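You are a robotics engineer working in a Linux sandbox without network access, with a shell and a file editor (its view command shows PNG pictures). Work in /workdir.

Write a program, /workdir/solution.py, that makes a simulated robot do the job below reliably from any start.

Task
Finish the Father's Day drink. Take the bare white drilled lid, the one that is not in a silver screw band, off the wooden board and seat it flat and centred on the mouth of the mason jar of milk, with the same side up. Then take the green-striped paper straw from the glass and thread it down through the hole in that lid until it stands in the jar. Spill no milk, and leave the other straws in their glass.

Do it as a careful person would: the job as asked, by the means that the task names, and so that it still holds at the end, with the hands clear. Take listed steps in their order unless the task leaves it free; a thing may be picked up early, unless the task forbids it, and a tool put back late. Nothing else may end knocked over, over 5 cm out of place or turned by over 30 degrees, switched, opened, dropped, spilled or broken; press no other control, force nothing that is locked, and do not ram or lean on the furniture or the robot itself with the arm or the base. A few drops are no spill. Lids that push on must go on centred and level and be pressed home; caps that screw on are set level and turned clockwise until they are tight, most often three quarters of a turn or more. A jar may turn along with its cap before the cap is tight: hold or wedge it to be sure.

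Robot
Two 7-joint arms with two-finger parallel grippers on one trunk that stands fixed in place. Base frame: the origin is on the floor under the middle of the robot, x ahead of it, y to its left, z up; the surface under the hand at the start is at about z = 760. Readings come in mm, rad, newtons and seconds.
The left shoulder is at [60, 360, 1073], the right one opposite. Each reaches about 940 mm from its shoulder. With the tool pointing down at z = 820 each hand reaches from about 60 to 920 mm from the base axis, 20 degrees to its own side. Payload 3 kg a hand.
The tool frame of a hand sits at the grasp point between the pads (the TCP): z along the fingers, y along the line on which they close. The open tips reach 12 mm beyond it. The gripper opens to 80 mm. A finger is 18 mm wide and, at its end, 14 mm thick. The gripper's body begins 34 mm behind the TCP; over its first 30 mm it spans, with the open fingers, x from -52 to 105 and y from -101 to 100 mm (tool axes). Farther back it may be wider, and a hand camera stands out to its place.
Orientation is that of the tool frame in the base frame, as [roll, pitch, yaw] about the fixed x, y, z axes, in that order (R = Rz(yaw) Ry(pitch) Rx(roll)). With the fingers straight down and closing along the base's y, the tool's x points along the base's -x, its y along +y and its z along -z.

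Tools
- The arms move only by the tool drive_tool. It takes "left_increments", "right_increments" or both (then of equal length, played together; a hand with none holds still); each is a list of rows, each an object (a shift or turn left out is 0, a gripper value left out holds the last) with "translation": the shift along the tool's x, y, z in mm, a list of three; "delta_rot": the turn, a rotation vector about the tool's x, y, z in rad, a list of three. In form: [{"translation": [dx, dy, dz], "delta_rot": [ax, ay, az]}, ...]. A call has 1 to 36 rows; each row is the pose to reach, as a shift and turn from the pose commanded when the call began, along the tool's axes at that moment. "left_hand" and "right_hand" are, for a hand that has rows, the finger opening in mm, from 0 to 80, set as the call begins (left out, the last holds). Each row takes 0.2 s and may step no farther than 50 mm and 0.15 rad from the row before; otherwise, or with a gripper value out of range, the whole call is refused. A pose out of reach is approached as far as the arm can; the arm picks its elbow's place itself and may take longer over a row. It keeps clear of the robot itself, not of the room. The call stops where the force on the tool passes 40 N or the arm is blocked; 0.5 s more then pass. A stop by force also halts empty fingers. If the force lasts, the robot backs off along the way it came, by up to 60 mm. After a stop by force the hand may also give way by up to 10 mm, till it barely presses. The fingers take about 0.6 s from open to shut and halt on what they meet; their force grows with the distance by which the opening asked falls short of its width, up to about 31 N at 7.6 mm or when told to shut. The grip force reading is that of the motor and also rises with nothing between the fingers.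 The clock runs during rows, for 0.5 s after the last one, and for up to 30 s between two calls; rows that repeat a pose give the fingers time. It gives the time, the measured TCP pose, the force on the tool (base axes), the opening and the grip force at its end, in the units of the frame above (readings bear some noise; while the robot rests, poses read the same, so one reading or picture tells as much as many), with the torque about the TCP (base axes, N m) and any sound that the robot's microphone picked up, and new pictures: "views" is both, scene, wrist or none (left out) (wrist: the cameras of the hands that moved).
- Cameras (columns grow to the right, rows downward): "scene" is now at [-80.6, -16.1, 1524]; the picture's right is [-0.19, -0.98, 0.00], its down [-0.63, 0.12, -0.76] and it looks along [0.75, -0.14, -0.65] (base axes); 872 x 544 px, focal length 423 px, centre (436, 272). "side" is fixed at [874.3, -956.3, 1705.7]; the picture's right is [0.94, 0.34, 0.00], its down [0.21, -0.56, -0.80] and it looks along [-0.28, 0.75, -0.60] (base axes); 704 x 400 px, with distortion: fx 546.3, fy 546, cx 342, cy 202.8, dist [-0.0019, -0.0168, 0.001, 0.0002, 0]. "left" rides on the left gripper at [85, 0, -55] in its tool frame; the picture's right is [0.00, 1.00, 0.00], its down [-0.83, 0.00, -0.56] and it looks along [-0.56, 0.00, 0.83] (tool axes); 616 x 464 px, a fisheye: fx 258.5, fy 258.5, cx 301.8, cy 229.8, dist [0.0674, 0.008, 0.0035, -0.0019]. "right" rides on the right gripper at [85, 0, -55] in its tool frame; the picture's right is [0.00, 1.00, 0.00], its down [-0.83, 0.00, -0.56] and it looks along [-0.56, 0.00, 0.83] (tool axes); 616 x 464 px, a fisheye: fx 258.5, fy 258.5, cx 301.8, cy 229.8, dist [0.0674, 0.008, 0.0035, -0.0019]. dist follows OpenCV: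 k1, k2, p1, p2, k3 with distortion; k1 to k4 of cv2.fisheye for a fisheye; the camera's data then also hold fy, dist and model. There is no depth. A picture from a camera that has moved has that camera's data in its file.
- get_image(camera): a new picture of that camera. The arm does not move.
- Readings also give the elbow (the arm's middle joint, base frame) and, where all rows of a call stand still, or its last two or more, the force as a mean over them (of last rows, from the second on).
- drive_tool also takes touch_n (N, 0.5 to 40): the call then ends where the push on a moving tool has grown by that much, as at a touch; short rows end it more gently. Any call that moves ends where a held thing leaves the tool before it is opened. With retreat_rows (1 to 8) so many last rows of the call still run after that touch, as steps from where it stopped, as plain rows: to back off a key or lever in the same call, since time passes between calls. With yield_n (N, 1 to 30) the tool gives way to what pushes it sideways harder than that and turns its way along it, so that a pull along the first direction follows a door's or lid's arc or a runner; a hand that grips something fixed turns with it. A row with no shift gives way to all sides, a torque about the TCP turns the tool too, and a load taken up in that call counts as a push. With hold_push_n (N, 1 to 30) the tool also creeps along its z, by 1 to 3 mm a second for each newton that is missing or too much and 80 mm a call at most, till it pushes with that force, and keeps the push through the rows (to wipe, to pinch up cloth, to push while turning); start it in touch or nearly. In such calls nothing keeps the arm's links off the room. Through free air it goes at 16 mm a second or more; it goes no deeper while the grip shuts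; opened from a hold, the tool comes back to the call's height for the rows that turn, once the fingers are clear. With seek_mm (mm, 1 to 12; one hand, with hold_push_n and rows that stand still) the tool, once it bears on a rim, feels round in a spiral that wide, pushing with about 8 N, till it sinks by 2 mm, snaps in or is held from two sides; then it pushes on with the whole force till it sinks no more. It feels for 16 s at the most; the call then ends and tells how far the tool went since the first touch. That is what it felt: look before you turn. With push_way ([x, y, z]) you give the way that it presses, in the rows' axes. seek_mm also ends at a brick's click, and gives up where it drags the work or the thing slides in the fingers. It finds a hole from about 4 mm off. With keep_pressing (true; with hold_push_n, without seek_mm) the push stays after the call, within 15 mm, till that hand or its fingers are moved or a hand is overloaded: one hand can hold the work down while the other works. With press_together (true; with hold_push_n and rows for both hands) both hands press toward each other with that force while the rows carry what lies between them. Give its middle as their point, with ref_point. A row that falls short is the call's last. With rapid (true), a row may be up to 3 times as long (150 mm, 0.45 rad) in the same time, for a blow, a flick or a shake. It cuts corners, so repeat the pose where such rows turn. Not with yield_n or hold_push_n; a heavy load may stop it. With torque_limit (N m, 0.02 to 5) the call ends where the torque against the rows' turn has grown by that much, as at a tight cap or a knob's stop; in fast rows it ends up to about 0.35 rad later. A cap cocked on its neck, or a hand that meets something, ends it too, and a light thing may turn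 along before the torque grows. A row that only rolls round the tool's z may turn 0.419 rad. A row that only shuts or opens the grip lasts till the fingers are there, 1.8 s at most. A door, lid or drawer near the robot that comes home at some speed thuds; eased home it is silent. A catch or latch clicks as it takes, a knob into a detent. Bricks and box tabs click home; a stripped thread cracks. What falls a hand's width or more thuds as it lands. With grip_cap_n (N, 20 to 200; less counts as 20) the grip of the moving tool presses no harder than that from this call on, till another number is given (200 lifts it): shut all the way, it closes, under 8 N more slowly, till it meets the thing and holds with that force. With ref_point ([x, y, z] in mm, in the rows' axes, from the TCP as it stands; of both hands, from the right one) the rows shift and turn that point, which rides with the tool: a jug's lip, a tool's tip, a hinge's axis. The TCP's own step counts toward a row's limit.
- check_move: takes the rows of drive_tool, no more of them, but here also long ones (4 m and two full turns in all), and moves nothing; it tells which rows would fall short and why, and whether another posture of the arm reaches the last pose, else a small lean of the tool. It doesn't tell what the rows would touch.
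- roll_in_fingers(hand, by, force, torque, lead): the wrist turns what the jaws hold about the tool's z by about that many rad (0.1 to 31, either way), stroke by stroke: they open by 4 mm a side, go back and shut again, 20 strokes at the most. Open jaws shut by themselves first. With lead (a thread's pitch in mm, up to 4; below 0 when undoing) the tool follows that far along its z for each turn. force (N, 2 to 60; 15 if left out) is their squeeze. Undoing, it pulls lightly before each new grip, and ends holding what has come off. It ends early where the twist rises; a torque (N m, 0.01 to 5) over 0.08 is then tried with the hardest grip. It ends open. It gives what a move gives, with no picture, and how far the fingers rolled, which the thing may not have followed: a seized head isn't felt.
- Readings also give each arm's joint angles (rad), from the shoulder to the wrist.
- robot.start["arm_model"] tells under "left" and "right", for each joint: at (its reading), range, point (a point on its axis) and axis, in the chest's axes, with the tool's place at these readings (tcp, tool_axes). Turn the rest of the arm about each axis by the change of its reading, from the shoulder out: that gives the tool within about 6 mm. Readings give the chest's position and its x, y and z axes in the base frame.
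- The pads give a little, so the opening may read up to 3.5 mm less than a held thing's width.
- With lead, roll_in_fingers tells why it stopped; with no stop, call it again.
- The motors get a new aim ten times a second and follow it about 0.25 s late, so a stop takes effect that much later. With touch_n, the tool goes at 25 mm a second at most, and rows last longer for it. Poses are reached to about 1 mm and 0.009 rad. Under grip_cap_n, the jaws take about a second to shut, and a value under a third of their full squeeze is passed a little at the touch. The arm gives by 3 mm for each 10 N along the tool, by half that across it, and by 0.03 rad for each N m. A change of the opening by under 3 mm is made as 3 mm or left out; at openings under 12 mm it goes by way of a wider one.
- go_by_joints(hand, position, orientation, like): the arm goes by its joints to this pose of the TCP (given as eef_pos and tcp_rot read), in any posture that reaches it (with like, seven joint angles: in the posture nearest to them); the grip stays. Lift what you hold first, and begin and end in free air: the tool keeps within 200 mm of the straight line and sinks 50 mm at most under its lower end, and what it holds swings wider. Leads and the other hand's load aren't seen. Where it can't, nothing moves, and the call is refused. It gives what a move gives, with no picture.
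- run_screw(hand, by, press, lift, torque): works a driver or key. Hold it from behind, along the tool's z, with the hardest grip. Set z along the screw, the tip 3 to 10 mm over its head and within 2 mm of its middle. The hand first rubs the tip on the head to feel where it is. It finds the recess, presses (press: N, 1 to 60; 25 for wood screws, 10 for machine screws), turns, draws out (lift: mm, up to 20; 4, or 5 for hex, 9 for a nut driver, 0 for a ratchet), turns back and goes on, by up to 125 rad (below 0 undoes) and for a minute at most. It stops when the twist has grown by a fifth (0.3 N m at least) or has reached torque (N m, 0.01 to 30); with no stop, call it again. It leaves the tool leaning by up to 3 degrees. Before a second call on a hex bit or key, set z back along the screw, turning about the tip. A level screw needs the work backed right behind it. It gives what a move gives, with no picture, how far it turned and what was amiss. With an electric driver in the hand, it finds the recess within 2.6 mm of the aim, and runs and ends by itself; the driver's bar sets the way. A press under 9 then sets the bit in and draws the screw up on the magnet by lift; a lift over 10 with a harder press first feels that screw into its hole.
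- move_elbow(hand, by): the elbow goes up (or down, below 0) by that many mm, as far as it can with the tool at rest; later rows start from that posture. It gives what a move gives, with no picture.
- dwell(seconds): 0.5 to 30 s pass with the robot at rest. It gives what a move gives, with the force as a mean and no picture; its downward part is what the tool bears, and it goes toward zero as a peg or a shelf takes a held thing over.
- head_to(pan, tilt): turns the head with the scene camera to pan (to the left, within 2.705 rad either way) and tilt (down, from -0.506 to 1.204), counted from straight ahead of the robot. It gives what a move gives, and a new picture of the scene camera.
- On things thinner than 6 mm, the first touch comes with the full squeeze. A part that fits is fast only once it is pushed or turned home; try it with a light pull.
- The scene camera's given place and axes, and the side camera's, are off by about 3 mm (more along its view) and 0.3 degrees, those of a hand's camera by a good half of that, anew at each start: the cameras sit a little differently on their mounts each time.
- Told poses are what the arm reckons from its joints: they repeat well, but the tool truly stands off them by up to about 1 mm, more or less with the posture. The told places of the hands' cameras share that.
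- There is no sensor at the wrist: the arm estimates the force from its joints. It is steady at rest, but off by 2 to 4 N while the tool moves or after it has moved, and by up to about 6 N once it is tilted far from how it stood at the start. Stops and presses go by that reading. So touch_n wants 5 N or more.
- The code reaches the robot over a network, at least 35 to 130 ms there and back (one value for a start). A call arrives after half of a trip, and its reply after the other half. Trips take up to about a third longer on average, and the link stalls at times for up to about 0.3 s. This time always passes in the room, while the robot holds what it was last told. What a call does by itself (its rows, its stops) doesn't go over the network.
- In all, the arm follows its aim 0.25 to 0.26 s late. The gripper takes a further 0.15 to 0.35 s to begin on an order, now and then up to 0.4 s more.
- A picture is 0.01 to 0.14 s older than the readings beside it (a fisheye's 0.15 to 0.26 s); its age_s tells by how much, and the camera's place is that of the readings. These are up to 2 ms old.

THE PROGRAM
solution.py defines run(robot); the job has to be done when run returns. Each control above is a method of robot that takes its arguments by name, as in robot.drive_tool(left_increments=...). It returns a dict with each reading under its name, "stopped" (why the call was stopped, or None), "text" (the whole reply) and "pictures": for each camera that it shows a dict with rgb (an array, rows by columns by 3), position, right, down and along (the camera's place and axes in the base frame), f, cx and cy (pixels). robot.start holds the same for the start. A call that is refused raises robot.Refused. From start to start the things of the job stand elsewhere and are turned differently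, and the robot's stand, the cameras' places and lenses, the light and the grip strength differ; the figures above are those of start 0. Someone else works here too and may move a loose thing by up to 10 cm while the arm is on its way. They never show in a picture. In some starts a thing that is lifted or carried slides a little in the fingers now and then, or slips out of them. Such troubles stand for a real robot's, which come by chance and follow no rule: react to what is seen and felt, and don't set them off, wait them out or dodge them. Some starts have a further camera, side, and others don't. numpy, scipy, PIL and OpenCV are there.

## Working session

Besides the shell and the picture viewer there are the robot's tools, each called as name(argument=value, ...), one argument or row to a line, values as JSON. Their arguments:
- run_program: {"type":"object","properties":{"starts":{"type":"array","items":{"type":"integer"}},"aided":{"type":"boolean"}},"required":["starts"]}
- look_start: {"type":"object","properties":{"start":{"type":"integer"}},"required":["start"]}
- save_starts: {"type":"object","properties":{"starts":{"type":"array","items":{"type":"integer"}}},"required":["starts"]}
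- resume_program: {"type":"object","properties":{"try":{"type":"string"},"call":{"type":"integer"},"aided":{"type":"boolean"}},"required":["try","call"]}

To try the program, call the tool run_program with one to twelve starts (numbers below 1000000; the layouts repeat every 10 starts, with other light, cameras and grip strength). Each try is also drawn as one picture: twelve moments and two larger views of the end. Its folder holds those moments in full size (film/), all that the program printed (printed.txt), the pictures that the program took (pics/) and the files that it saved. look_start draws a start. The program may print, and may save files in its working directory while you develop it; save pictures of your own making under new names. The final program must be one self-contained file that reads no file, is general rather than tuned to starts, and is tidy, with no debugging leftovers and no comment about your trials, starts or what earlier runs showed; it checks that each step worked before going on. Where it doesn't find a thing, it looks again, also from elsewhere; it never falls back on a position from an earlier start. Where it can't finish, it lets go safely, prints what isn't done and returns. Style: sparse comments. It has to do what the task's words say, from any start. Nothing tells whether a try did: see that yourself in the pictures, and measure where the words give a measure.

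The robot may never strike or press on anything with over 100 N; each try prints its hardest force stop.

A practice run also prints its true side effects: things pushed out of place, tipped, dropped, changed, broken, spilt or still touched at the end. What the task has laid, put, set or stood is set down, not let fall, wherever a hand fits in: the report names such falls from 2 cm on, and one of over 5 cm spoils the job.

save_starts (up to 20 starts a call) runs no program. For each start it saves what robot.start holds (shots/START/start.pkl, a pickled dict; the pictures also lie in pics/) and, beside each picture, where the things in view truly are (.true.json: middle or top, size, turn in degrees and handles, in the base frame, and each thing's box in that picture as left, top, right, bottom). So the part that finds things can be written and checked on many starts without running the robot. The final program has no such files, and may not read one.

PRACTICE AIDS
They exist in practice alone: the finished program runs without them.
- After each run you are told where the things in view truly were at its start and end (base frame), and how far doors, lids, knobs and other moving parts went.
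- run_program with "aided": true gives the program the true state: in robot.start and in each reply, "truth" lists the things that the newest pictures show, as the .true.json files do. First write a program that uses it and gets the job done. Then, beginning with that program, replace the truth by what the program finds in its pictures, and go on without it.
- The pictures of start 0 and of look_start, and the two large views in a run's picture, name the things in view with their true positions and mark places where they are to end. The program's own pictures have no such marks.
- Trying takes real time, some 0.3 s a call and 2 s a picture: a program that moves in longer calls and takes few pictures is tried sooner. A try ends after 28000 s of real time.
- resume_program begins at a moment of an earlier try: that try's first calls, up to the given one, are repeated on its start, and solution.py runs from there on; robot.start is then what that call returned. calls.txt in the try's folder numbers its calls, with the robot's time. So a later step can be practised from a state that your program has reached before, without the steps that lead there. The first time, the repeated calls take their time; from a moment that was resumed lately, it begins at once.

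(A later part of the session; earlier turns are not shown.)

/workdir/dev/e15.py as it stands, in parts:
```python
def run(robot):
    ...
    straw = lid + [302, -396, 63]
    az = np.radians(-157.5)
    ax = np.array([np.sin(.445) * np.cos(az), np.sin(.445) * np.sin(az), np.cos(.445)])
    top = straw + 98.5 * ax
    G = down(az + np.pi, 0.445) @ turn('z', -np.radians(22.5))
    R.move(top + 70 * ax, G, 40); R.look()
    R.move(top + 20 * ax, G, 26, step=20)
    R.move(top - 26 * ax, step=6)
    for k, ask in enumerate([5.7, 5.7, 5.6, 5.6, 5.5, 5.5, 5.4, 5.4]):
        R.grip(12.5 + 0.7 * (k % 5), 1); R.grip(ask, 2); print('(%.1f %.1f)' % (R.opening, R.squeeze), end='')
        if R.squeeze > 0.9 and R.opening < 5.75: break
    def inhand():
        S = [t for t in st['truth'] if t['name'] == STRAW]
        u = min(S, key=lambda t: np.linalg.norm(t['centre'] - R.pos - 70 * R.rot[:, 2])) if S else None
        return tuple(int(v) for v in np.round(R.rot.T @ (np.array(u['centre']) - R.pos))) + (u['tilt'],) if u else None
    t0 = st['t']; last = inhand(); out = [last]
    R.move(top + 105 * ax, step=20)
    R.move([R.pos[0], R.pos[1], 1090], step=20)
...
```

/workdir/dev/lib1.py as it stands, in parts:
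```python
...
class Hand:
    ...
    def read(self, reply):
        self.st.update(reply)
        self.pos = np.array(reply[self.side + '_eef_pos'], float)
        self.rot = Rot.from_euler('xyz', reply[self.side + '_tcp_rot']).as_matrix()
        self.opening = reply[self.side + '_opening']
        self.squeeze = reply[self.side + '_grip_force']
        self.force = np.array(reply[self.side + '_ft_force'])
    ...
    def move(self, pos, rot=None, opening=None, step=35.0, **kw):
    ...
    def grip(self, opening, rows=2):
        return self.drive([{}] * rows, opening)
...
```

run_program(
  starts=[0,22,23,28],
  aided=true,
)

```text
start 0: the program ran to its end; ended at 36 s after 26 calls; force stops 0; side effects: none; picture: runs/024_start0/film.png
truly, at the start (base frame, mm): drilled jar lid middle [550.0, 170.0, 795.0], turned -90.0 degrees; mason jar middle [461.0, -98.0, 821.0], turned -115.0 degrees; paper straw middle [852.0, -226.0, 858.0], turned -156.0 degrees; bottle cap middle [510.0, -430.0, 977.0], turned -105.0 degrees; original almond milk bottle middle [510.0, -430.0, 871.0], turned -105.0 degrees; screw band middle [653.0, 83.0, 801.0], turned -15.0 degrees; pine backing board middle [591.0, 240.0, 776.0], turned -90.0 degrees; pilot-holed jar lid middle [653.0, 83.0, 796.0], turned -15.0 degrees; clippers handle middle [663.0, -200.0, 765.0], turned to 20.0 degrees (shut 0.0, open 20.0)
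truly, at the end (base frame, mm): drilled jar lid middle [550.0, 170.0, 795.0], turned -90.0 degrees; mason jar middle [461.0, -98.0, 821.0], turned -115.0 degrees; paper straw middle [853.0, -224.0, 857.0], turned -161.0 degrees; clippers handle middle [663.0, -200.0, 765.0], turned to 20.0 degrees (shut 0.0, open 20.0); wire clippers middle [699.0, -211.0, 765.0], turned 70.0 degrees; bottle cap middle [510.0, -430.0, 977.0], turned -105.0 degrees; original almond milk bottle middle [510.0, -430.0, 871.0], turned -105.0 degrees; centre punch middle [666.0, -348.0, 765.0], turned -15.0 degrees; paper straw middle [853.0, -193.0, 859.0], turned 110.0 degrees; screw band middle [653.0, 83.0, 801.0], turned -15.0 degrees; pilot-holed jar lid middle [653.0, 83.0, 796.0], turned -15.0 degrees; paper straw middle [888.0, -194.0, 858.0], turned 24.0 degrees; paper straw middle [887.0, -227.0, 859.0], turned -70.0 degrees; straw glass middle [870.0, -210.0, 813.0], turned -90.0 degrees; drill speed switch middle [815.0, 31.0, 794.0], slid to 0.0 (shut 0.0, open 9.0); drill chuck middle [753.0, 94.0, 796.0], turned to -0.0 degrees (shut 0.0, open 360.0)
truly, parts that move: clippers handle turns from 0 (shut) to 20 (open) degrees: 20 at the start, 20 to 20 on the way, 20 at the end; drill speed switch slides from 0 (shut) to 9 (open) mm: 0 at the start, 0 to 0 on the way, 0 at the end; drill chuck turns from 0 (shut) to 360 (open) degrees: -0 at the start, -0 to -0 on the way, -0 at the end
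(6.0 0.2)(6.0 0.0)(6.0 0.1)(6.0 0.1)(6.0 0.0)(6.0 0.0)(6.0 0.2)(6.0 0.0)[(-1, -1, 73, 26), (8, (-272, -107, 91, 24), 6.0, 0.0)] 8

start 22: the program ran to its end; ended at 38 s after 26 calls; force stops 0; side effects: none; picture: runs/024_start22/film.png
truly, at the start (base frame, mm): drilled jar lid middle [550.0, 220.0, 795.0], turned -90.0 degrees; mason jar middle [466.0, -124.0, 821.0], turned 103.0 degrees; paper straw middle [852.0, -176.0, 858.0], turned -156.0 degrees; bottle cap middle [510.0, -380.0, 977.0], turned -105.0 degrees; original almond milk bottle middle [510.0, -380.0, 871.0], turned -105.0 degrees; centre punch middle [666.0, -298.0, 765.0], turned -15.0 degrees; screw band middle [653.0, 133.0, 801.0], turned -15.0 degrees; clippers handle middle [663.0, -150.0, 765.0], turned to 20.0 degrees (shut 0.0, open 20.0); pilot-holed jar lid middle [653.0, 133.0, 796.0], turned -15.0 degrees; wire clippers middle [699.0, -161.0, 765.0], turned 70.0 degrees; drill chuck middle [753.0, 144.0, 796.0], turned to -0.0 degrees (shut 0.0, open 360.0); pine backing board middle [591.0, 290.0, 776.0], turned -90.0 degrees; kitchen scale tare button middle [664.0, -520.0, 779.0], slid to -0.0 (shut 0.0, open 2.0); drill trigger middle [842.0, 156.0, 795.0], slid to -0.0 (shut 0.0, open 7.0); drill speed switch middle [815.0, 81.0, 794.0], slid to 0.0 (shut 0.0, open 9.0)
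truly, at the end (base frame, mm): drilled jar lid middle [550.0, 220.0, 795.0], turned -90.0 degrees; mason jar middle [466.0, -124.0, 821.0], turned 103.0 degrees; paper straw middle [853.0, -175.0, 857.0], turned -160.0 degrees; clippers handle middle [663.0, -150.0, 765.0], turned to 20.0 degrees (shut 0.0, open 20.0); wire clippers middle [699.0, -161.0, 765.0], turned 70.0 degrees; bottle cap middle [510.0, -380.0, 977.0], turned -105.0 degrees; original almond milk bottle middle [510.0, -380.0, 871.0], turned -105.0 degrees; centre punch middle [666.0, -298.0, 765.0], turned -15.0 degrees; paper straw middle [853.0, -143.0, 859.0], turned 110.0 degrees; screw band middle [653.0, 133.0, 801.0], turned -15.0 degrees; pilot-holed jar lid middle [653.0, 133.0, 796.0], turned -15.0 degrees; paper straw middle [888.0, -144.0, 858.0], turned 24.0 degrees; paper straw middle [887.0, -177.0, 859.0], turned -70.0 degrees; straw glass middle [870.0, -160.0, 813.0], turned -90.0 degrees; drill speed switch middle [815.0, 81.0, 794.0], slid to 0.0 (shut 0.0, open 9.0); drill chuck middle [753.0, 144.0, 796.0], turned to -0.0 degrees (shut 0.0, open 360.0)
truly, parts that move: clippers handle turns from 0 (shut) to 20 (open) degrees: 20 at the start, 20 to 20 on the way, 20 at the end; drill chuck turns from 0 (shut) to 360 (open) degrees: -0 at the start, -0 to -0 on the way, -0 at the end; kitchen scale tare button slides from 0 (shut) to 2 (open) mm: -0 at the start, -0 to -0 on the way, -0 at the end; drill trigger slides from 0 (shut) to 7 (open) mm: -0 at the start, -0 to -0 on the way, -0 at the end; drill speed switch slides from 0 (shut) to 9 (open) mm: 0 at the start, 0 to 0 on the way, 0 at the end; drill direction switch slides from -4 (shut) to 4 (open) mm: 4 at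 the start, 4 to 4 on the way, 4 at the end
(6.0 0.1)(6.0 0.2)(6.0 0.0)(6.0 0.1)(6.0 0.0)(6.0 0.0)(6.0 0.1)(6.0 0.0)[(-2, 0, 74, 27), (8, (-272, -108, 92, 25), 6.0, 0.0)] 8

start 23: the program ran to its end; ended at 37 s after 26 calls; force stops 0; side effects: none; picture: runs/024_start23/film.png
truly, at the start (base frame, mm): drilled jar lid middle [600.0, 170.0, 795.0], turned -90.0 degrees; mason jar middle [515.0, -103.0, 821.0], turned 158.0 degrees; paper straw middle [902.0, -226.0, 858.0], turned -156.0 degrees; bottle cap middle [560.0, -430.0, 977.0], turned -105.0 degrees; original almond milk bottle middle [560.0, -430.0, 871.0], turned -105.0 degrees; screw band middle [703.0, 83.0, 801.0], turned -15.0 degrees; pilot-holed jar lid middle [703.0, 83.0, 796.0], turned -15.0 degrees; pine backing board middle [641.0, 240.0, 776.0], turned -90.0 degrees; drill chuck middle [803.0, 94.0, 796.0], turned to -0.0 degrees (shut 0.0, open 360.0)
truly, at the end (base frame, mm): drilled jar lid middle [600.0, 170.0, 795.0], turned -90.0 degrees; mason jar middle [515.0, -103.0, 821.0], turned 158.0 degrees; paper straw middle [903.0, -225.0, 857.0], turned -156.0 degrees; clippers handle middle [713.0, -200.0, 765.0], turned to 20.0 degrees (shut 0.0, open 20.0); wire clippers middle [749.0, -211.0, 765.0], turned 70.0 degrees; bottle cap middle [560.0, -430.0, 977.0], turned -105.0 degrees; original almond milk bottle middle [560.0, -430.0, 871.0], turned -105.0 degrees; centre punch middle [716.0, -348.0, 765.0], turned -15.0 degrees; paper straw middle [903.0, -193.0, 859.0], turned 110.0 degrees; screw band middle [703.0, 83.0, 801.0], turned -15.0 degrees; pilot-holed jar lid middle [703.0, 83.0, 796.0], turned -15.0 degrees; paper straw middle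 [938.0, -194.0, 858.0], turned 24.0 degrees; paper straw middle [937.0, -227.0, 859.0], turned -70.0 degrees; straw glass middle [920.0, -210.0, 813.0], turned -90.0 degrees; drill speed switch middle [865.0, 31.0, 794.0], slid to 0.0 (shut 0.0, open 9.0); drill chuck middle [803.0, 94.0, 796.0], turned to -0.0 degrees (shut 0.0, open 360.0)
truly, parts that move: drill chuck turns from 0 (shut) to 360 (open) degrees: -0 at the start, -0 to -0 on the way, -0 at the end; clippers handle turns from 0 (shut) to 20 (open) degrees: 20 at the start, 20 to 20 on the way, 20 at the end; drill speed switch slides from 0 (shut) to 9 (open) mm: 0 at the start, 0 to 0 on the way, 0 at the end; drill direction switch slides from -4 (shut) to 4 (open) mm: 4 at the start, 4 to 4 on the way, 4 at the end
(6.0 0.1)(6.0 0.0)(6.0 0.1)(6.0 0.0)(6.0 0.0)(6.0 0.1)(6.0 0.1)(6.0 0.0)[(-1, 0, 74, 27), (8, (-273, -108, 91, 25), 6.0, 0.1)] 8

start 28: the program ran to its end; ended at 36 s after 26 calls; force stops 0; side effects: none; picture: runs/024_start28/film.png
truly, at the start (base frame, mm): drilled jar lid middle [550.0, 220.0, 795.0], turned -90.0 degrees; mason jar middle [456.0, -59.0, 821.0], turned -114.0 degrees; paper straw middle [852.0, -176.0, 858.0], turned -156.0 degrees; bottle cap middle [510.0, -380.0, 977.0], turned -105.0 degrees; original almond milk bottle middle [510.0, -380.0, 871.0], turned -105.0 degrees; screw band middle [653.0, 133.0, 801.0], turned -15.0 degrees; pilot-holed jar lid middle [653.0, 133.0, 796.0], turned -15.0 degrees; pine backing board middle [591.0, 290.0, 776.0], turned -90.0 degrees; paper straw middle [853.0, -144.0, 859.0], turned 110.0 degrees; centre punch middle [666.0, -298.0, 765.0], turned -15.0 degrees
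truly, at the end (base frame, mm): drilled jar lid middle [550.0, 220.0, 795.0], turned -90.0 degrees; mason jar middle [456.0, -59.0, 821.0], turned -114.0 degrees; paper straw middle [853.0, -176.0, 858.0], turned -156.0 degrees; clippers handle middle [663.0, -150.0, 765.0], turned to 20.0 degrees (shut 0.0, open 20.0); wire clippers middle [699.0, -162.0, 765.0], turned 70.0 degrees; bottle cap middle [510.0, -380.0, 977.0], turned -105.0 degrees; original almond milk bottle middle [510.0, -380.0, 871.0], turned -105.0 degrees; centre punch middle [666.0, -298.0, 765.0], turned -15.0 degrees; paper straw middle [853.0, -144.0, 859.0], turned 110.0 degrees; screw band middle [653.0, 133.0, 801.0], turned -15.0 degrees; pilot-holed jar lid middle [653.0, 133.0, 796.0], turned -15.0 degrees; paper straw middle [888.0, -144.0, 858.0], turned 24.0 degrees; paper straw middle [887.0, -177.0, 859.0], turned -70.0 degrees; straw glass middle [870.0, -160.0, 813.0], turned -90.0 degrees; drill speed switch middle [815.0, 80.0, 794.0], slid to 0.0 (shut 0.0, open 9.0); drill chuck middle [753.0, 144.0, 796.0], turned to -0.0 degrees (shut 0.0, open 360.0)
truly, parts that move: clippers handle turns from 0 (shut) to 20 (open) degrees: 20 at the start, 20 to 20 on the way, 20 at the end; drill speed switch slides from 0 (shut) to 9 (open) mm: 0 at the start, 0 to 0 on the way, 0 at the end; drill direction switch slides from -4 (shut) to 4 (open) mm: 4 at the start, 4 to 4 on the way, 4 at the end; drill chuck turns from 0 (shut) to 360 (open) degrees: -0 at the start, -0 to -0 on the way, -0 at the end
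(6.0 0.1)(6.0 0.1)(6.0 0.0)(6.0 0.1)(6.0 0.1)(6.0 0.1)(6.0 0.1)(6.0 0.0)[(-1, -1, 73, 26), (9, (-273, -108, 91, 24), 6.0, 0.2)] 9
```

```bash
cd /workdir && ls dev; for r in 009_start0 010_start0 011_start0 012_start0 015_start21 016_start21 019_start21 020_start21; do echo "== $r"; sed -n '/^def run/,$p' runs/$r/solution.py | grep -n -i -E "grip|ask|opening|_hand" | head -12| cut -c1-220; cut -c1-330 runs/$r/printed.txt | tail -9; done
```

```text
common.py
e1.py
e10.py
e11.py
e12.py
e13.py
e14.py
e15.py
e2.py
e3.py
e4.py
e5.py
e6.py
e7.py
e8.py
e9.py
keys.py
lib0.py
lib1.py
v1.py
view.py
== 009_start0
3:    for cap in ({}, {'grip_cap_n': 20}):
7:                w = grip2(b, wide, **cap)
8:                out.append(grip2(b, op, 2, **cap))
10:        grip2(b, 20, **cap); grip2(b, 8, **cap)
11:        print('steps', [(op, grip2(b, op, 2, **cap)) for op in (6.4, 8, 6, 7.6, 5.9, 7.5, 5.5, 7.5, 5.0)])
{'grip_cap_n': 20} 20 12 L [13.8, 13.8, 13.8, 13.8, 13.8, 12.5, 11.4] R [11.2, 12.0, 11.7, 10.9, 11.7, 13.8, 13.8] t [1.9, 1.4, 1.3, 1.8, 1.4, 1.4, 1.8] (20.3, 19.8, 1.2)
{'grip_cap_n': 20} 20 10 L [10.4, 10.4, 10.4, 10.4, 10.4, 10.4, 10.1] R [9.6, 9.1, 9.9, 9.9, 9.9, 9.9, 9.4] t [1.3, 1.3, 1.6, 1.6, 1.4, 1.3, 1.3] (20.3, 19.8, 1.2)
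{'grip_cap_n': 20} 20 8 L [8.3, 8.6, 9.1, 8.1, 7.8, 7.5, 7.3] R [8.8, 7.5, 7.0, 7.8, 7.5, 9.1, 7.8] t [1.3, 1.5, 1.6, 1.4, 1.6, 1.5, 1.5] (19.5, 20.0, 1.2)
{'grip_cap_n': 20} 20 7.4 L [8.8, 7.5, 7.0, 8.3, 8.6, 7.3, 8.6] R [7.5, 7.3, 6.5, 6.5, 7.0, 8.1, 8.1] t [1.5, 1.3, 1.6, 1.6, 1.6, 1.4, 1.6] (20.3, 20.0, 1.3)
{'grip_cap_n': 20} 20 6 L [7.3, 5.2, 5.2, 5.2, 6.8, 5.7, 7.0] R [6.0, 7.8, 7.5, 7.0, 6.2, 5.2, 4.9] t [2.2, 2.4, 2.3, 2.5, 2.3, 2.1, 2.6] (19.5, 20.3, 1.1)
{'grip_cap_n': 20} 12.5 6 L [6.0, 6.0, 6.2, 6.5, 5.2, 6.2, 6.5] R [6.0, 6.0, 6.0, 6.0, 6.2, 6.5, 5.2] t [1.3, 1.3, 1.2, 1.2, 1.4, 1.4, 1.4] (12.2, 12.5, 1.1)
{'grip_cap_n': 20} 9.5 6 L [6.0, 6.0, 5.7, 6.5, 5.2, 6.8, 5.2] R [6.2, 6.5, 6.5, 7.0, 6.5, 6.2, 6.5] t [2.7, 2.1, 1.6, 1.4, 1.5, 1.5, 1.5] (9.6, 10.1, 1.3)
{'grip_cap_n': 20} 40 6 L [6.8, 7.0, 5.7, 4.9, 6.0, 5.2, 6.2] R [7.0, 5.5, 6.5, 6.5, 6.2, 6.5, 6.8] t [3.4, 2.7, 3.3, 2.7, 3.2, 3.2, 3.5] (40.3, 40.3, 1.4)
steps [(6.4, (7.3, 7.5, 1.5)), (8, (7.3, 7.5, 1.0)), (6, (7.3, 7.5, 0.9)), (7.6, (7.3, 7.5, 1.0)), (5.9, (7.3, 7.5, 1.0)), (7.5, (7.3, 7.5, 0.9)), (5.5, (4.7, 5.2, 1.5)), (7.5, (7.5, 8.3, 1.4)), (5.0, (5.2, 4.7, 1.5))]
== 010_start0
11:    b.move('right', top + 120 * ax, R, opening=26)
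15:    grip(b, 'right', 12.5)
20:            out.append(grip(b, 'right', op, 2)); grip(b, 'right', 12.5)
24:            out.append(grip(b, 'right', op, 6, **({'grip_cap_n': 20} if v == 4 else {}))); grip(b, 'right', 12.5)
28:            out.append(grip(b, 'right', 6.0, 2)); out.append(grip(b, 'right', 2.5, 6, grip_cap_n=20)); grip(b, 'right', 12.5)
RESULT 0 0 6.3 [(6.5, 0.1), (7.0, 0.1), (6.0, 0.0), (6.0, 0.0), (6.2, 0.0), (6.5, 0.1), (7.3, 0.1), (6.2, 0.0), (6.5, 0.1), (7.3, 0.1), (6.5, 0.1), (7.0, 0.0), (6.0, 0.0), (6.0, 0.0), (6.0, 0.2), (6.0, 0.1), (6.0, 0.1), (5.7, 0.0), (5.5, 0.1), (7.0, 0.0)] ([852.0, -225.0, 857.0], -132.0, 26)
== 011_start0
12:    b.move('right', top + 120 * ax, R, opening=26)
16:    grip(b, 'right', 12.5)
21:            out.append(grip(b, 'right', op, 2) + (int(tr(b, 'paper straw')[1]),)); grip(b, 'right', 12.5)
RESULT 0 5.9 [(6.5, 0.2, -153), (6.0, 2.6, -152), (6.0, 0.5, -152), (6.0, 0.0, -151), (6.0, 0.5, -151)]
RESULT 0 5.7 [(6.0, 0.4, -151), (6.0, 0.1, -149), (6.0, 0.0, -148), (6.0, 0.2, -148), (6.0, 0.2, -148)]
RESULT 0 5.5 [(6.0, 0.0, -148), (6.0, 0.0, -148), (6.0, 0.1, -148), (6.2, 0.0, -148), (6.5, 0.0, -148)]
RESULT 0 5.3 [(5.7, 3.0, -147), (4.4, 26.4, -149), (4.7, 0.9, -147), (5.2, 0.0, -147), (4.4, 0.7, -146)]
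== 012_start0
D [0. 0. 8.] 2 1 tip err [1.17 0.05 0.6 ] tcp err [1.  0.  0.6] [3.14, -0.001, -2.841]
D [0. 0. 8.] 2 1 tip err [ 0.43 -0.35  0.3 ] tcp err [ 0.6 -0.3  0.3] [3.14, -0.003, -2.841]
D [0. 0. 8.] 2 1 tip err [ 1.17 -0.15  0.3 ] tcp err [ 1.  -0.2  0.3] [3.14, -0.001, -2.841]
D [  0.   0. -20.] 5 1 tip err [ 0.93 -0.25  0.8 ] tcp err [ 1.1 -0.2  0.8] [3.14, -0.003, -2.841]
D [ 0.  0. 20.] 5 1 tip err [0.97 0.05 0.6 ] tcp err [0.8 0.  0.6] [3.14, -0.001, -2.841]
D [  0.   0. -20.] 5 1 tip err [ 0.73 -0.05 -0.2 ] tcp err [ 0.9  0.  -0.2] [3.14, -0.003, -2.841]
D [ 0.  0. 20.] 5 1 tip err [ 0.87 -0.95  0.5 ] tcp err [ 0.7 -1.   0.5] [3.14, -0.001, -2.841]
D [  0.   0. -20.] 5 1 tip err [ 1.17 -0.15  0.4 ] tcp err [ 1.  -0.2  0.4] [3.14, -0.001, -2.841]
D [ 0.  0. 20.] 5 1 tip err [ 0.67 -0.15  0.5 ] tcp err [ 0.5 -0.2  0.5] [3.14, -0.001, -2.841]
== 015_start21
4:    def show(t): print(t, H.pos, H.opening, H.squeeze, H.force, tr(st, LID))
10:        s = H.grip(65.5, 4); show('  grip ' + str(s))
13:        H.grip(80, 3)
at 2.5 [650.5 223.1 808.2] 79.9 0.2 [0.5 0.1 0.6] ([650.0, 223.0, 795.0], -88.0, 0)
  grip None [650.5 223.1 808.2] 66.0 0.1 [0.4 0.  0.5] ([650.0, 224.0, 795.0], -88.0, 0)
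  up [650.5 223.2 813.4] 66.0 0.0 [0.5 0.7 0.1] ([650.0, 224.0, 795.0], -88.0, 0)
at 3.0 [650.2 223.2 808.7] 79.9 0.0 [-0.2  0.1  0.8] ([650.0, 224.0, 795.0], -88.0, 0)
  grip None [650.1 223.2 808.7] 66.0 0.0 [-0.2  0.   0.9] ([650.0, 224.0, 795.0], -88.0, 0)
  up [650.3 223.4 813.3] 66.0 0.0 [-0.1 -0.3  0.3] ([650.0, 224.0, 795.0], -88.0, 0)
at 3.5 [650.3 223.5 808.7] 79.9 0.1 [0.  1.3 1.6] ([650.0, 224.0, 795.0], -88.0, 0)
  grip None [650.3 223.6 808.7] 66.0 0.0 [-0.1  1.5  1.5] ([650.0, 224.0, 795.0], -88.0, 0)
  up [650.3 223.6 813.3] 66.0 0.2 [0.3 0.3 0.5] ([650.0, 224.0, 795.0], -88.0, 0)
== 016_start21
12:            H.grip(op, 4); a = (H.opening, H.squeeze)
16:            print(op, rel, a, (H.opening, H.squeeze), np.round(H.rot.T @ (np.array(u['centre']) - H.pos), 1), u['yaw'] - t['yaw'], u['tilt'])
18:            H.grip(80, 3)
61 15 (64.6, 21.4) (64.6, 21.3) [ 0.6  1.3 12.4] 0.0 0
61 20 (65.5, 22.2) (65.5, 21.8) [ 0.   0.6 12. ] 0.0 0
61 25 (66.2, 29.4) (66.2, 28.7) [ 0.9  0.  12. ] 0.0 0
50 0 (66.5, 37.5) (66.5, 36.9) [ 0.6  0.5 11.9] 0.0 0
50 5 (66.0, 37.1) (66.0, 36.8) [ 0.5  0.9 11.9] 0.0 0
50 10 (65.3, 37.1) (65.3, 36.5) [ 0.7  1.5 12. ] 0.0 0
50 15 (64.3, 37.1) (64.3, 36.5) [ 0.4  0.5 12.2] 0.0 0
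50 20 (65.5, 37.0) (65.5, 37.0) [-0.   0.9 12.7] 0.0 0
50 25 (66.2, 36.9) (66.2, 36.7) [ 1.2  0.1 12.2] 0.0 0
== 019_start21
11:        H.grip(op, 4); out = [(H.opening, H.squeeze)]
20:        H.grip(80, 3)
  off left [560. 240. 808.] by 6.2 0.007 [0.9 0.7 0.7] stopped in row 10 (left hand): the held thing left the tool; the commanded pose is now the
62 0 0 [(61.9, 0.1), (27, 40, 34), 'LOST']
62 0 7 [(61.9, 0.1), (26, 40, 34), 'LOST']
50 0 0 [(49.9, 0.0), (27, 40, 34), 'LOST']
50 0 15 [(49.9, 0.0), (38, 56, 0), 'LOST']
64 0 0 [(64.1, 0.0), (39, 56, 0), 'LOST']
64 0 15 [(64.1, 0.0), (38, 56, 0), 'LOST']
62 1.2 0 [(61.9, 0.1), (39, 56, 0), 'LOST']
62 1.2 15 [(61.9, 0.1), (38, 56, 0), 'LOST']
== 020_start21
11:        H.grip(op, 4); out = [(H.opening, H.squeeze)]
20:        H.grip(80, 3)
62 0 15 [(64.6, 17.4), (0, 11, 0), (0, 11, 0), (0, 11, 0), (1, 11, 0), (0, 11, 0), (1, 11, 0)]
62 0 0 [(66.7, 22.3), (0, 12, 0), (0, 12, 0), (0, 13, 0), (-1, 12, 0), (0, 12, 0), (0, 12, 0)]
62 0 7 [(66.0, 22.3), (0, 12, 0), (0, 12, 0), (0, 12, 0), (0, 12, 0), (1, 12, 0), (0, 12, 0)]
50 0 0 [(66.5, 37.3), (0, 12, 1), (0, 12, 1), (0, 12, 1), (0, 12, 1), (1, 12, 1), (0, 12, 1)]
50 0 15 [(64.3, 36.9), (0, 11, 0), (0, 11, 0), (0, 11, 0), (0, 11, 0), (0, 11, 0), (0, 11, 0)]
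64 0 0 [(66.7, 17.3), (0, 11, 0), (0, 12, 0), (0, 12, 0), (0, 12, 0), (0, 12, 0), (0, 12, 0)]
64 0 15 [(64.6, 17.2), (0, 12, 0), (0, 12, 0), (0, 12, 0), (0, 11, 0), (0, 12, 0), (0, 11, 0)]
62 1.2 0 [(66.7, 21.5), (0, 12, 0), (0, 12, 0), (0, 13, 0), (0, 12, 0), (0, 12, 0), (0, 12, 0)]
62 1.2 15 [(64.6, 18.1), (0, 12, 0), (0, 12, 0), (0, 12, 0), (0, 12, 0), (1, 12, 0), (0, 12, 0)]
```

```bash
cd /workdir && cat dev/lib0.py | head -60; sed -n '/^def run/,$p' runs/011_start3/solution.py; for s in 0 1 2 3 4 5; do cut -c1-250 runs/011_start$s/printed.txt | grep RESULT; done;  for s in 0 1 2 3 4 5; do cut -c1-330 runs/010_start$s/printed.txt | grep RESULT; done
```

```text
import numpy as np, cv2
from scipy.spatial.transform import Rotation as Rot

DOWN = np.diag([-1.0, 1.0, -1.0])
def unit(v):
    v = np.asarray(v, float); return v / np.linalg.norm(v)
def down(yaw=0.0, lean=0.0):
    return Rot.from_euler('z', yaw).as_matrix() @ Rot.from_euler('y', -lean).as_matrix() @ DOWN

class Bot:
    def __init__(s, robot):
        s.r = robot; s.st = dict(robot.start)
    def upd(s, rep):
        s.st.update(rep); return rep
    def pose(s, h):
        return np.array(s.st[h + '_eef_pos'], float), Rot.from_euler('xyz', s.st[h + '_tcp_rot']).as_matrix()
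    def rows(s, h, p, R, step=35.0, turn=0.12, settle=1):
        p0, R0 = s.pose(h)
        d = R0.T @ (np.asarray(p, float) - p0); w = Rot.from_matrix(R0.T @ R).as_rotvec()
        n = int(max(1, np.ceil(np.linalg.norm(d) / step), np.ceil(np.linalg.norm(w) / turn)))
        n = min(n, 36 - settle)
        return [{'translation': (d * min(k, n) / n).tolist(), 'delta_rot': (w * min(k, n) / n).tolist()} for k in range(1, n + 1 + settle)]
    def move(s, h, p, R=None, opening=None, step=35.0, turn=0.12, settle=1, **kw):
        if R is None: R = s.pose(h)[1]
        a = {h + '_increments': s.rows(h, p, R, step, turn, settle)}
        if opening is not None: a[h + '_hand'] = opening
        rep = s.upd(s.r.drive_tool(**a, **kw))
        q, Q = s.pose(h)
        print('move', h, np.round(p, 1), '->', q, 'rot err %.3f' % np.linalg.norm(Rot.from_matrix(Q.T @ R).as_rotvec()), 'F', rep[h + '_ft_force'], 'open', rep[h + '_opening'], rep[h + '_grip_force'], rep['stopped'])
        return rep
    def look(s, cam):
        rep = s.upd(s.r.get_image(camera=cam))
        return rep['pictures'][cam]
    def check(s, h, p, R):
        p0, R0 = s.pose(h)
        d = R0.T @ (np.asarray(p, float) - p0); w = Rot.from_matrix(R0.T @ R).as_rotvec()
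        return s.r.check_move(**{h + '_increments': [{'translation': d.tolist(), 'delta_rot': w.tolist()}]})
def truth(rep, name):
    T = rep['truth']
    if isinstance(T, dict): T = T.get('things', T)
    return [t for t in T if t['name'] == name]
def run(robot):
    b = Bot(robot)
    s = start_no(b); v = s % 6
    straw = np.array(truth(b.st, 'paper straw')[0]['centre'])
    az = np.radians(-157.5)
    ax = np.array([np.sin(.445) * np.cos(az), np.sin(.445) * np.sin(az), np.cos(.445)])
    top = straw + 98.5 * ax
    R = down(az + np.pi, 0.445)
    if v >= 3: R = R @ Rot.from_euler('z', -np.radians(22.5)).as_matrix()
    import builtins
    pr = builtins.print; builtins.print = lambda *a: None
    b.move('right', top + 120 * ax, R, opening=26)
    b.move('right', top + 25 * ax, R)
    b.move('right', top - 14 * ax, R, step=6)
    builtins.print = pr
    grip(b, 'right', 12.5)
    low = (5.3, 5.1, 4.9)[v % 3]
    for op in np.arange(5.9, low - 0.01, -0.2):
        out = []
        for k in range(5):
            out.append(grip(b, 'right', op, 2) + (int(tr(b, 'paper straw')[1]),)); grip(b, 'right', 12.5)
        print('RESULT', s, '%.1f' % op, out)
    builtins.print = lambda *a: None
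    b.move('right', top + 60 * ax, R, step=20)
    builtins.print = pr
RESULT 0 5.9 [(6.5, 0.2, -153), (6.0, 2.6, -152), (6.0, 0.5, -152), (6.0, 0.0, -151), (6.0, 0.5, -151)]
RESULT 0 5.7 [(6.0, 0.4, -151), (6.0, 0.1, -149), (6.0, 0.0, -148), (6.0, 0.2, -148), (6.0, 0.2, -148)]
RESULT 0 5.5 [(6.0, 0.0, -148), (6.0, 0.0, -148), (6.0, 0.1, -148), (6.2, 0.0, -148), (6.5, 0.0, -148)]
RESULT 0 5.3 [(5.7, 3.0, -147), (4.4, 26.4, -149), (4.7, 0.9, -147), (5.2, 0.0, -147), (4.4, 0.7, -146)]
RESULT 1 5.9 [(7.0, 0.1, -153), (5.9, 0.7, -153), (5.9, 0.7, -153), (5.9, 0.1, -153), (5.9, 0.5, -153)]
RESULT 1 5.7 [(5.9, 0.0, -153), (5.9, 0.0, -153), (6.3, 0.0, -153), (6.6, 0.0, -153), (5.9, 3.4, -153)]
RESULT 1 5.5 [(5.6, 0.0, -172), (5.2, 0.1, -172), (4.9, 0.1, -172), (5.6, 0.0, -172), (5.2, 0.1, -172)]
RESULT 1 5.3 [(6.3, 0.1, -172), (4.5, 0.1, -172), (4.9, 0.0, -172), (5.9, 0.0, -172), (5.9, 0.0, -172)]
RESULT 1 5.1 [(5.6, 0.0, -172), (5.2, 0.0, -172), (4.2, 0.2, -172), (4.5, 0.0, -172), (4.9, 0.1, -172)]
RESULT 2 5.9 [(6.3, 0.1, -153), (6.7, 0.0, -153), (5.9, 0.9, -153), (5.9, 0.3, -153), (5.9, 0.4, -152)]
RESULT 2 5.7 [(5.9, 0.1, -152), (5.9, 0.0, -151), (6.3, 0.0, -151), (6.7, 0.0, -151), (5.9, 2.1, -152)]
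RESULT 2 5.5 [(5.9, 0.5, -153), (5.9, 0.1, -153), (4.1, 20.1, -144), (6.3, 0.0, -144), (4.8, 0.1, -144)]
RESULT 2 5.3 [(5.5, 0.1, -144), (5.5, 0.1, -144), (4.8, 0.1, -144), (5.5, 0.1, -144), (5.5, 0.1, -144)]
RESULT 2 5.1 [(4.8, 0.1, -144), (5.9, 0.2, -144), (5.5, 0.1, -144), (5.2, 0.0, -144), (4.4, 0.1, -144)]
RESULT 2 4.9 [(5.2, 0.0, -144), (4.4, 0.2, -136), (4.8, 0.0, -136), (5.5, 0.1, -136), (5.5, 0.0, -136)]
RESULT 3 5.9 [(5.4, 0.1, -158), (5.4, 1.2, -158), (5.4, 0.6, -158), (5.4, 0.8, -158), (5.4, 1.7, -158)]
RESULT 3 5.7 [(5.4, 1.1, -158), (5.4, 1.6, -158), (5.4, 1.3, -158), (5.4, 1.3, -158), (5.4, 1.4, -158)]
RESULT 3 5.5 [(5.7, 1.9, -161), (5.4, 0.9, -158), (5.4, 1.2, -158), (5.4, 1.3, -158), (5.4, 1.0, -157)]
RESULT 3 5.3 [(5.4, 1.4, -158), (5.4, 1.5, -158), (5.4, 1.3, -158), (5.4, 1.0, -158), (5.4, 1.5, -157)]
RESULT 4 5.9 [(6.2, 0.1, -153), (7.0, 0.1, -153), (5.9, 0.0, -153), (5.5, 0.4, -158), (5.5, 1.5, -158)]
RESULT 4 5.7 [(5.5, 1.5, -158), (5.5, 2.3, -158), (5.5, 1.9, -158), (5.5, 2.1, -158), (5.5, 2.4, -158)]
RESULT 4 5.5 [(5.5, 1.9, -158), (5.5, 1.4, -158), (5.5, 1.9, -158), (5.5, 2.2, -158), (5.5, 2.1, -157)]
RESULT 4 5.3 [(5.5, 1.7, -158), (5.5, 2.1, -158), (5.5, 2.0, -158), (5.5, 1.8, -158), (5.5, 2.3, -157)]
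RESULT 4 5.1 [(5.5, 2.2, -157), (5.5, 1.2, -157), (5.5, 1.8, -157), (5.5, 2.0, -157), (5.5, 2.3, -157)]
RESULT 5 5.9 [(6.7, 0.0, -153), (5.5, 0.3, -156), (5.5, 1.3, -157), (5.5, 1.2, -158), (5.5, 1.9, -159)]
RESULT 5 5.7 [(5.5, 1.2, -157), (5.5, 1.0, -157), (5.5, 1.6, -158), (5.5, 1.5, -158), (5.5, 1.3, -158)]
RESULT 5 5.5 [(5.5, 1.2, -158), (5.5, 1.3, -158), (5.5, 1.8, -158), (5.5, 1.0, -158), (5.5, 0.3, -158)]
RESULT 5 5.3 [(5.5, 0.8, -158), (5.5, 1.6, -158), (5.5, 1.2, -158), (5.5, 0.8, -158), (5.5, 1.4, -158)]
RESULT 5 5.1 [(5.5, 0.6, -158), (5.5, 0.7, -158), (5.5, 1.3, -158), (5.5, 1.3, -158), (5.5, 1.2, -158)]
RESULT 5 4.9 [(4.4, 21.3, -158), (4.6, 0.1, -158), (5.1, 0.1, -157), (4.6, 0.7, -158), (5.1, 0.0, -156)]
RESULT 0 0 6.3 [(6.5, 0.1), (7.0, 0.1), (6.0, 0.0), (6.0, 0.0), (6.2, 0.0), (6.5, 0.1), (7.3, 0.1), (6.2, 0.0), (6.5, 0.1), (7.3, 0.1), (6.5, 0.1), (7.0, 0.0), (6.0, 0.0), (6.0, 0.0), (6.0, 0.2), (6.0, 0.1), (6.0, 0.1), (5.7, 0.0), (5.5, 0.1), (7.0, 0.0)] ([852.0, -225.0, 857.0], -132.0, 26)
RESULT 1 1 6.0 [(7.0, 0.2), (5.9, 0.5), (5.9, 0.1), (5.9, 0.2), (5.9, 0.0), (5.9, 0.5), (5.9, 0.1), (5.9, 0.0), (5.9, 0.1), (5.9, 0.2), (6.3, 0.1), (6.6, 0.0), (7.0, 0.0), (5.9, 0.2), (5.6, 0.4), (5.6, 0.1), (5.6, 1.4), (7.0, 0.2), (5.9, 0.1), (5.9, 0.1)] ([953.0, -175.0, 857.0], -131.0, 27)
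RESULT 2 2 5.8 [(6.3, 0.1), (5.9, 2.6), (5.9, 0.5), (5.9, 0.3), (5.9, 0.2), (5.9, 0.1), (6.3, 0.0), (6.3, 0.1), (6.7, 0.0), (5.9, 1.6), (5.9, 0.3), (5.9, 0.3), (5.9, 0.1), (5.9, 0.0), (5.9, 0.2), (5.9, 0.1), (5.9, 0.1), (5.9, 0.0), (5.9, 0.0), (6.3, 0.1)] ([853.0, -175.0, 857.0], -139.0, 27)
RESULT 3 3 3.5 [(4.5, 5.0), (4.5, 3.8), (4.5, 3.5), (4.5, 3.9)] ([903.0, -225.0, 857.0], -137.0, 26)
RESULT 4 4 3.5 [(5.9, 0.9), (3.9, 2.6), (5.1, 0.0), (6.2, 0.0)] ([853.0, -175.0, 857.0], -138.0, 26)
RESULT 5 5 two-stage [(6.7, 0.0), (4.8, 9.2), (5.7, 0.1), (4.6, 8.8), (5.1, 0.0), (4.4, 22.7), (6.7, 0.1), (4.2, 7.4)] ([903.0, -225.0, 858.0], -135.0, 26)
```

```bash
cd /workdir && cat runs/024_start0/calls.txt; grep -v "^move" runs/009_start0/printed.txt | head -10 | cut -c1-230
```

```text
1 2.2 s drive_tool
2 5.0 s drive_tool
3 5.0 s get_image
4 6.4 s drive_tool
5 8.8 s drive_tool
6 9.7 s drive_tool
7 11.1 s drive_tool
8 12.2 s drive_tool
9 13.4 s drive_tool
10 14.6 s drive_tool
11 15.7 s drive_tool
12 16.7 s drive_tool
13 18.0 s drive_tool
14 19.4 s drive_tool
15 20.7 s drive_tool
16 21.7 s drive_tool
17 22.9 s drive_tool
18 23.8 s drive_tool
19 25.0 s drive_tool
20 26.1 s drive_tool
21 27.3 s drive_tool
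22 29.5 s drive_tool
23 30.8 s drive_tool
24 33.0 s drive_tool
25 35.7 s drive_tool
26 35.8 s get_image
{} 30 20 L [20.3, 20.3, 20.3, 20.3, 20.3, 20.3, 20.3] R [20.0, 20.0, 20.0, 20.0, 20.0, 20.0, 20.0] t [1.3, 1.4, 1.4, 1.2, 1.2, 1.3, 1.4] (30.4, 29.9, 1.2)
{} 20 14 L [14.3, 14.3, 14.3, 14.3, 14.3, 14.3, 14.3] R [13.8, 13.8, 13.8, 13.8, 13.8, 13.8, 13.8] t [1.4, 1.2, 1.3, 1.3, 1.4, 1.4, 1.2] (20.3, 20.0, 1.1)
{} 20 12 L [12.5, 12.5, 12.5, 12.5, 12.5, 12.5, 12.5] R [12.0, 12.0, 12.0, 12.0, 12.0, 12.0, 12.0] t [1.3, 1.3, 1.4, 1.2, 1.2, 1.4, 1.4] (20.3, 20.0, 1.1)
{} 20 10 L [10.4, 10.4, 10.4, 10.4, 10.4, 10.4, 10.4] R [9.6, 9.6, 10.4, 10.4, 10.4, 10.4, 10.4] t [1.3, 1.3, 1.4, 1.4, 1.4, 1.4, 1.3] (20.3, 20.5, 1.2)
{} 20 8 L [8.8, 7.8, 7.3, 8.6, 7.5, 9.1, 7.8] R [9.1, 8.1, 7.8, 7.8, 7.8, 7.5, 7.3] t [1.3, 1.2, 1.6, 1.4, 1.1, 1.3, 1.3] (20.0, 19.5, 1.2)
{} 20 7.4 L [7.8, 7.8, 7.5, 7.0, 7.8, 7.8, 7.3] R [8.3, 6.8, 7.3, 6.5, 7.3, 6.5, 7.0] t [1.3, 1.4, 1.4, 1.3, 1.3, 1.4, 1.4] (19.8, 19.5, 1.1)
{} 20 6 L [6.8, 5.5, 6.8, 5.5, 5.2, 6.0, 6.2] R [6.2, 6.5, 6.8, 5.7, 5.2, 6.5, 4.9] t [1.2, 1.4, 1.5, 1.4, 1.4, 1.4, 1.6] (20.0, 19.5, 1.1)
{} 12.5 6 L [6.5, 6.8, 5.7, 5.5, 6.8, 5.7, 5.2] R [6.0, 6.0, 6.0, 6.0, 6.0, 6.0, 6.2] t [1.4, 1.3, 1.3, 1.3, 1.4, 1.4, 1.4] (12.5, 12.2, 0.9)
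{} 9.5 6 L [6.2, 6.5, 5.7, 5.5, 5.7, 6.2, 5.2] R [6.5, 6.5, 5.7, 6.2, 5.2, 5.2, 6.5] t [1.7, 1.9, 1.5, 1.5, 1.4, 1.6, 1.5] (8.6, 10.1, 1.0)
{} 40 6 L [6.2, 6.5, 6.8, 5.5, 7.0, 5.7, 5.5] R [7.0, 6.0, 6.0, 6.0, 6.0, 6.0, 6.0] t [1.3, 1.4, 1.4, 1.4, 1.3, 1.3, 1.4] (39.8, 39.8, 1.6)
```

```bash
cd /workdir && sed -n '45,/^def run/p' runs/011_start3/solution.py; head -20 runs/011_start3/calls.txt; cat runs/014_start20/printed.txt | cut -c1-250 | tail -12
```

```text
def tr(b, n):
    t = truth(b.st, n)[0]; return t['centre'], t['yaw'], t['tilt']
def grip(b, h, op, n=1, **kw):
    rep = b.upd(b.r.drive_tool(**{h + '_increments': [{}] * n, h + '_hand': op}, **kw))
    return rep[h + '_opening'], rep[h + '_grip_force']
def run(robot):
1 2.8 s drive_tool
2 4.2 s drive_tool
3 6.4 s drive_tool
4 7.4 s drive_tool
5 8.9 s drive_tool
6 10.2 s drive_tool
7 11.6 s drive_tool
8 12.6 s drive_tool
9 14.0 s drive_tool
10 15.2 s drive_tool
11 16.6 s drive_tool
12 17.6 s drive_tool
13 18.8 s drive_tool
14 19.8 s drive_tool
15 21.2 s drive_tool
16 22.4 s drive_tool
17 23.8 s drive_tool
18 25.1 s drive_tool
19 26.3 s drive_tool
20 27.4 s drive_tool
  grip 6.1 0.0
  grip 6.1 0.1
  grip 6.1 0.1
  grip 6.4 0.1
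  grip 6.4 0.1
  grip 5.4 1.3
lifted 5.4 1.7 ([801.0, -247.0, 976.0], -158.0, 26)
over 5.4 0.6 ([463.0, -98.0, 1035.0], -161.0, 1) ([461.0, -98.0, 821.0], -115.0, 0)
  off left [ 392.  -20. 1001.] by 2.2 0.007 [-1.5  1.7 -0.3] 
hover ([462.0, -98.0, 986.0], -161.0, 1) ([462.0, -98.0, 882.0], 156.0, 0)
in 5.4 1.1 [-0.6 -0.6  1.9] ([462.0, -98.0, 982.0], -161.0, 1) ([462.0, -98.0, 882.0], 156.0, 0)
MISSED
```

```bash
cd /workdir && cat > dev/e16.py <<'E'
def run(robot):
    st = {}
    L, R = Hand(robot, 'left', st), Hand(robot, 'right', st)
    STRAW = 'paper straw'
    def yaw():
        S = [t for t in st['truth'] if t['name'] == STRAW]
        u = min(S, key=lambda t: np.linalg.norm(t['centre'] - R.pos - 70 * R.rot[:, 2]))
        return int(u['yaw']), u['tilt']
    def both(o, n):
        reply = robot.drive_tool(left_increments=[{}] * n, right_increments=[{}] * n, left_hand=o, right_hand=o)
        L.read(reply); R.read(reply)
    for depth in (0, -12):
        R.grip(14, 1)
        R.move(R.aim[0] + depth * R.rot[:, 2], step=6)
        for ask in (5.8, 5.6, 5.4, 5.2):
            out = []
            for k in range(4):
                both(12.5, 1); both(ask, 2); out.append((L.opening, R.opening, R.squeeze) + yaw())
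            print(depth, ask, out)
E
cat dev/lib1.py dev/e16.py > solution.py
```

```text
(no output)
```

resume_program(
  try="024_start0",
  call=5,
  aided=true,
)

```text
start 0: the program ran to its end; ended at 91 s after 68 calls; force stops 0; side effects: straw is still touched; picture: runs/025_start0/film.png
truly, at the start (base frame, mm): drilled jar lid middle [550.0, 170.0, 795.0], turned -90.0 degrees; mason jar middle [461.0, -98.0, 821.0], turned -115.0 degrees; paper straw middle [852.0, -226.0, 858.0], turned -156.0 degrees; bottle cap middle [510.0, -430.0, 977.0], turned -105.0 degrees; original almond milk bottle middle [510.0, -430.0, 871.0], turned -105.0 degrees; screw band middle [653.0, 83.0, 801.0], turned -15.0 degrees; pine backing board middle [591.0, 240.0, 776.0], turned -90.0 degrees; pilot-holed jar lid middle [653.0, 83.0, 796.0], turned -15.0 degrees; clippers handle middle [663.0, -200.0, 765.0], turned to 20.0 degrees (shut 0.0, open 20.0)
truly, at the end (base frame, mm): drilled jar lid middle [550.0, 170.0, 795.0], turned -90.0 degrees; mason jar middle [461.0, -98.0, 821.0], turned -115.0 degrees; paper straw middle [852.0, -224.0, 857.0], turned -158.0 degrees; paper straw middle [854.0, -193.0, 858.0], turned 110.0 degrees; paper straw middle [886.0, -227.0, 858.0], turned -70.0 degrees; paper straw middle [888.0, -194.0, 858.0], turned 24.0 degrees; straw glass middle [870.0, -210.0, 813.0], turned -90.0 degrees; wire clippers middle [699.0, -211.0, 765.0], turned 70.0 degrees; clippers handle middle [663.0, -200.0, 765.0], turned to 20.0 degrees (shut 0.0, open 20.0); centre punch middle [666.0, -348.0, 765.0], turned -15.0 degrees; drill speed switch middle [815.0, 31.0, 794.0], slid to 0.0 (shut 0.0, open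 9.0); kitchen scale middle [750.0, -515.0, 769.0], turned -90.0 degrees; spare battery pack middle [970.0, -522.0, 813.0], turned -90.0 degrees; battery charger middle [970.0, -495.0, 783.0], turned -90.0 degrees; cordless drill middle [868.0, 105.0, 794.0], turned 153.0 degrees; bottle cap middle [510.0, -430.0, 977.0], turned -105.0 degrees
truly, parts that move: clippers handle turns from 0 (shut) to 20 (open) degrees: 20 at the start, 20 to 20 on the way, 20 at the end; drill speed switch slides from 0 (shut) to 9 (open) mm: 0 at the start, 0 to 0 on the way, 0 at the end; drill chuck turns from 0 (shut) to 360 (open) degrees: -0 at the start, -0 to -0 on the way, -0 at the end
0 5.8 [(6.2, 6.0, 0.2, -154, 26), (6.5, 6.0, 0.0, -155, 26), (5.2, 6.0, 0.0, -155, 26), (6.2, 6.0, 0.1, -155, 26)]
0 5.6 [(6.5, 6.0, 0.1, -155, 26), (4.9, 6.0, 0.1, -155, 26), (5.7, 6.0, 0.1, -155, 26), (5.7, 6.0, 0.0, -156, 26)]
0 5.4 [(5.2, 6.0, 0.2, -156, 26), (6.5, 6.0, 0.2, -155, 26), (4.7, 6.0, 0.0, -155, 26), (5.7, 6.0, 0.0, -155, 26)]
0 5.2 [(5.2, 6.0, 0.1, -155, 26), (4.4, 5.5, 3.6, -157, 26), (4.9, 5.5, 1.7, -158, 27), (6.0, 5.5, 1.4, -158, 27)]
-12 5.8 [(6.0, 5.5, 1.7, -158, 27), (6.0, 5.5, 1.8, -158, 27), (6.0, 5.5, 1.6, -158, 27), (6.0, 5.5, 1.5, -158, 27)]
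-12 5.6 [(6.0, 5.5, 1.4, -158, 27), (6.0, 5.5, 1.6, -158, 27), (6.0, 5.5, 1.2, -158, 27), (5.7, 5.5, 2.1, -157, 27)]
-12 5.4 [(5.7, 5.5, 1.7, -157, 27), (5.2, 5.5, 1.3, -157, 27), (6.2, 5.5, 1.8, -157, 27), (6.5, 5.5, 2.0, -157, 27)]
-12 5.2 [(4.7, 5.5, 1.8, -157, 27), (5.7, 5.5, 1.7, -158, 27), (5.2, 5.5, 1.4, -158, 27), (4.4, 5.5, 1.3, -158, 27)]
```

```bash
cd /workdir && sed -i 's/np.radians(22.5))/np.radians(18.5))/; s/\[5.7, 5.7, 5.6, 5.6, 5.5, 5.5, 5.4, 5.4\]/[5.7, 5.5, 5.3, 5.2, 5.2, 5.2, 5.2, 5.2, 5.1, 5.1, 5.1]/; s/R.grip(12.5 + 0.7 \* (k % 5), 1)/R.grip(12.5, 1)/' dev/e15.py && cat dev/lib1.py dev/e15.py > solution.py
```

```text
(no output)
```

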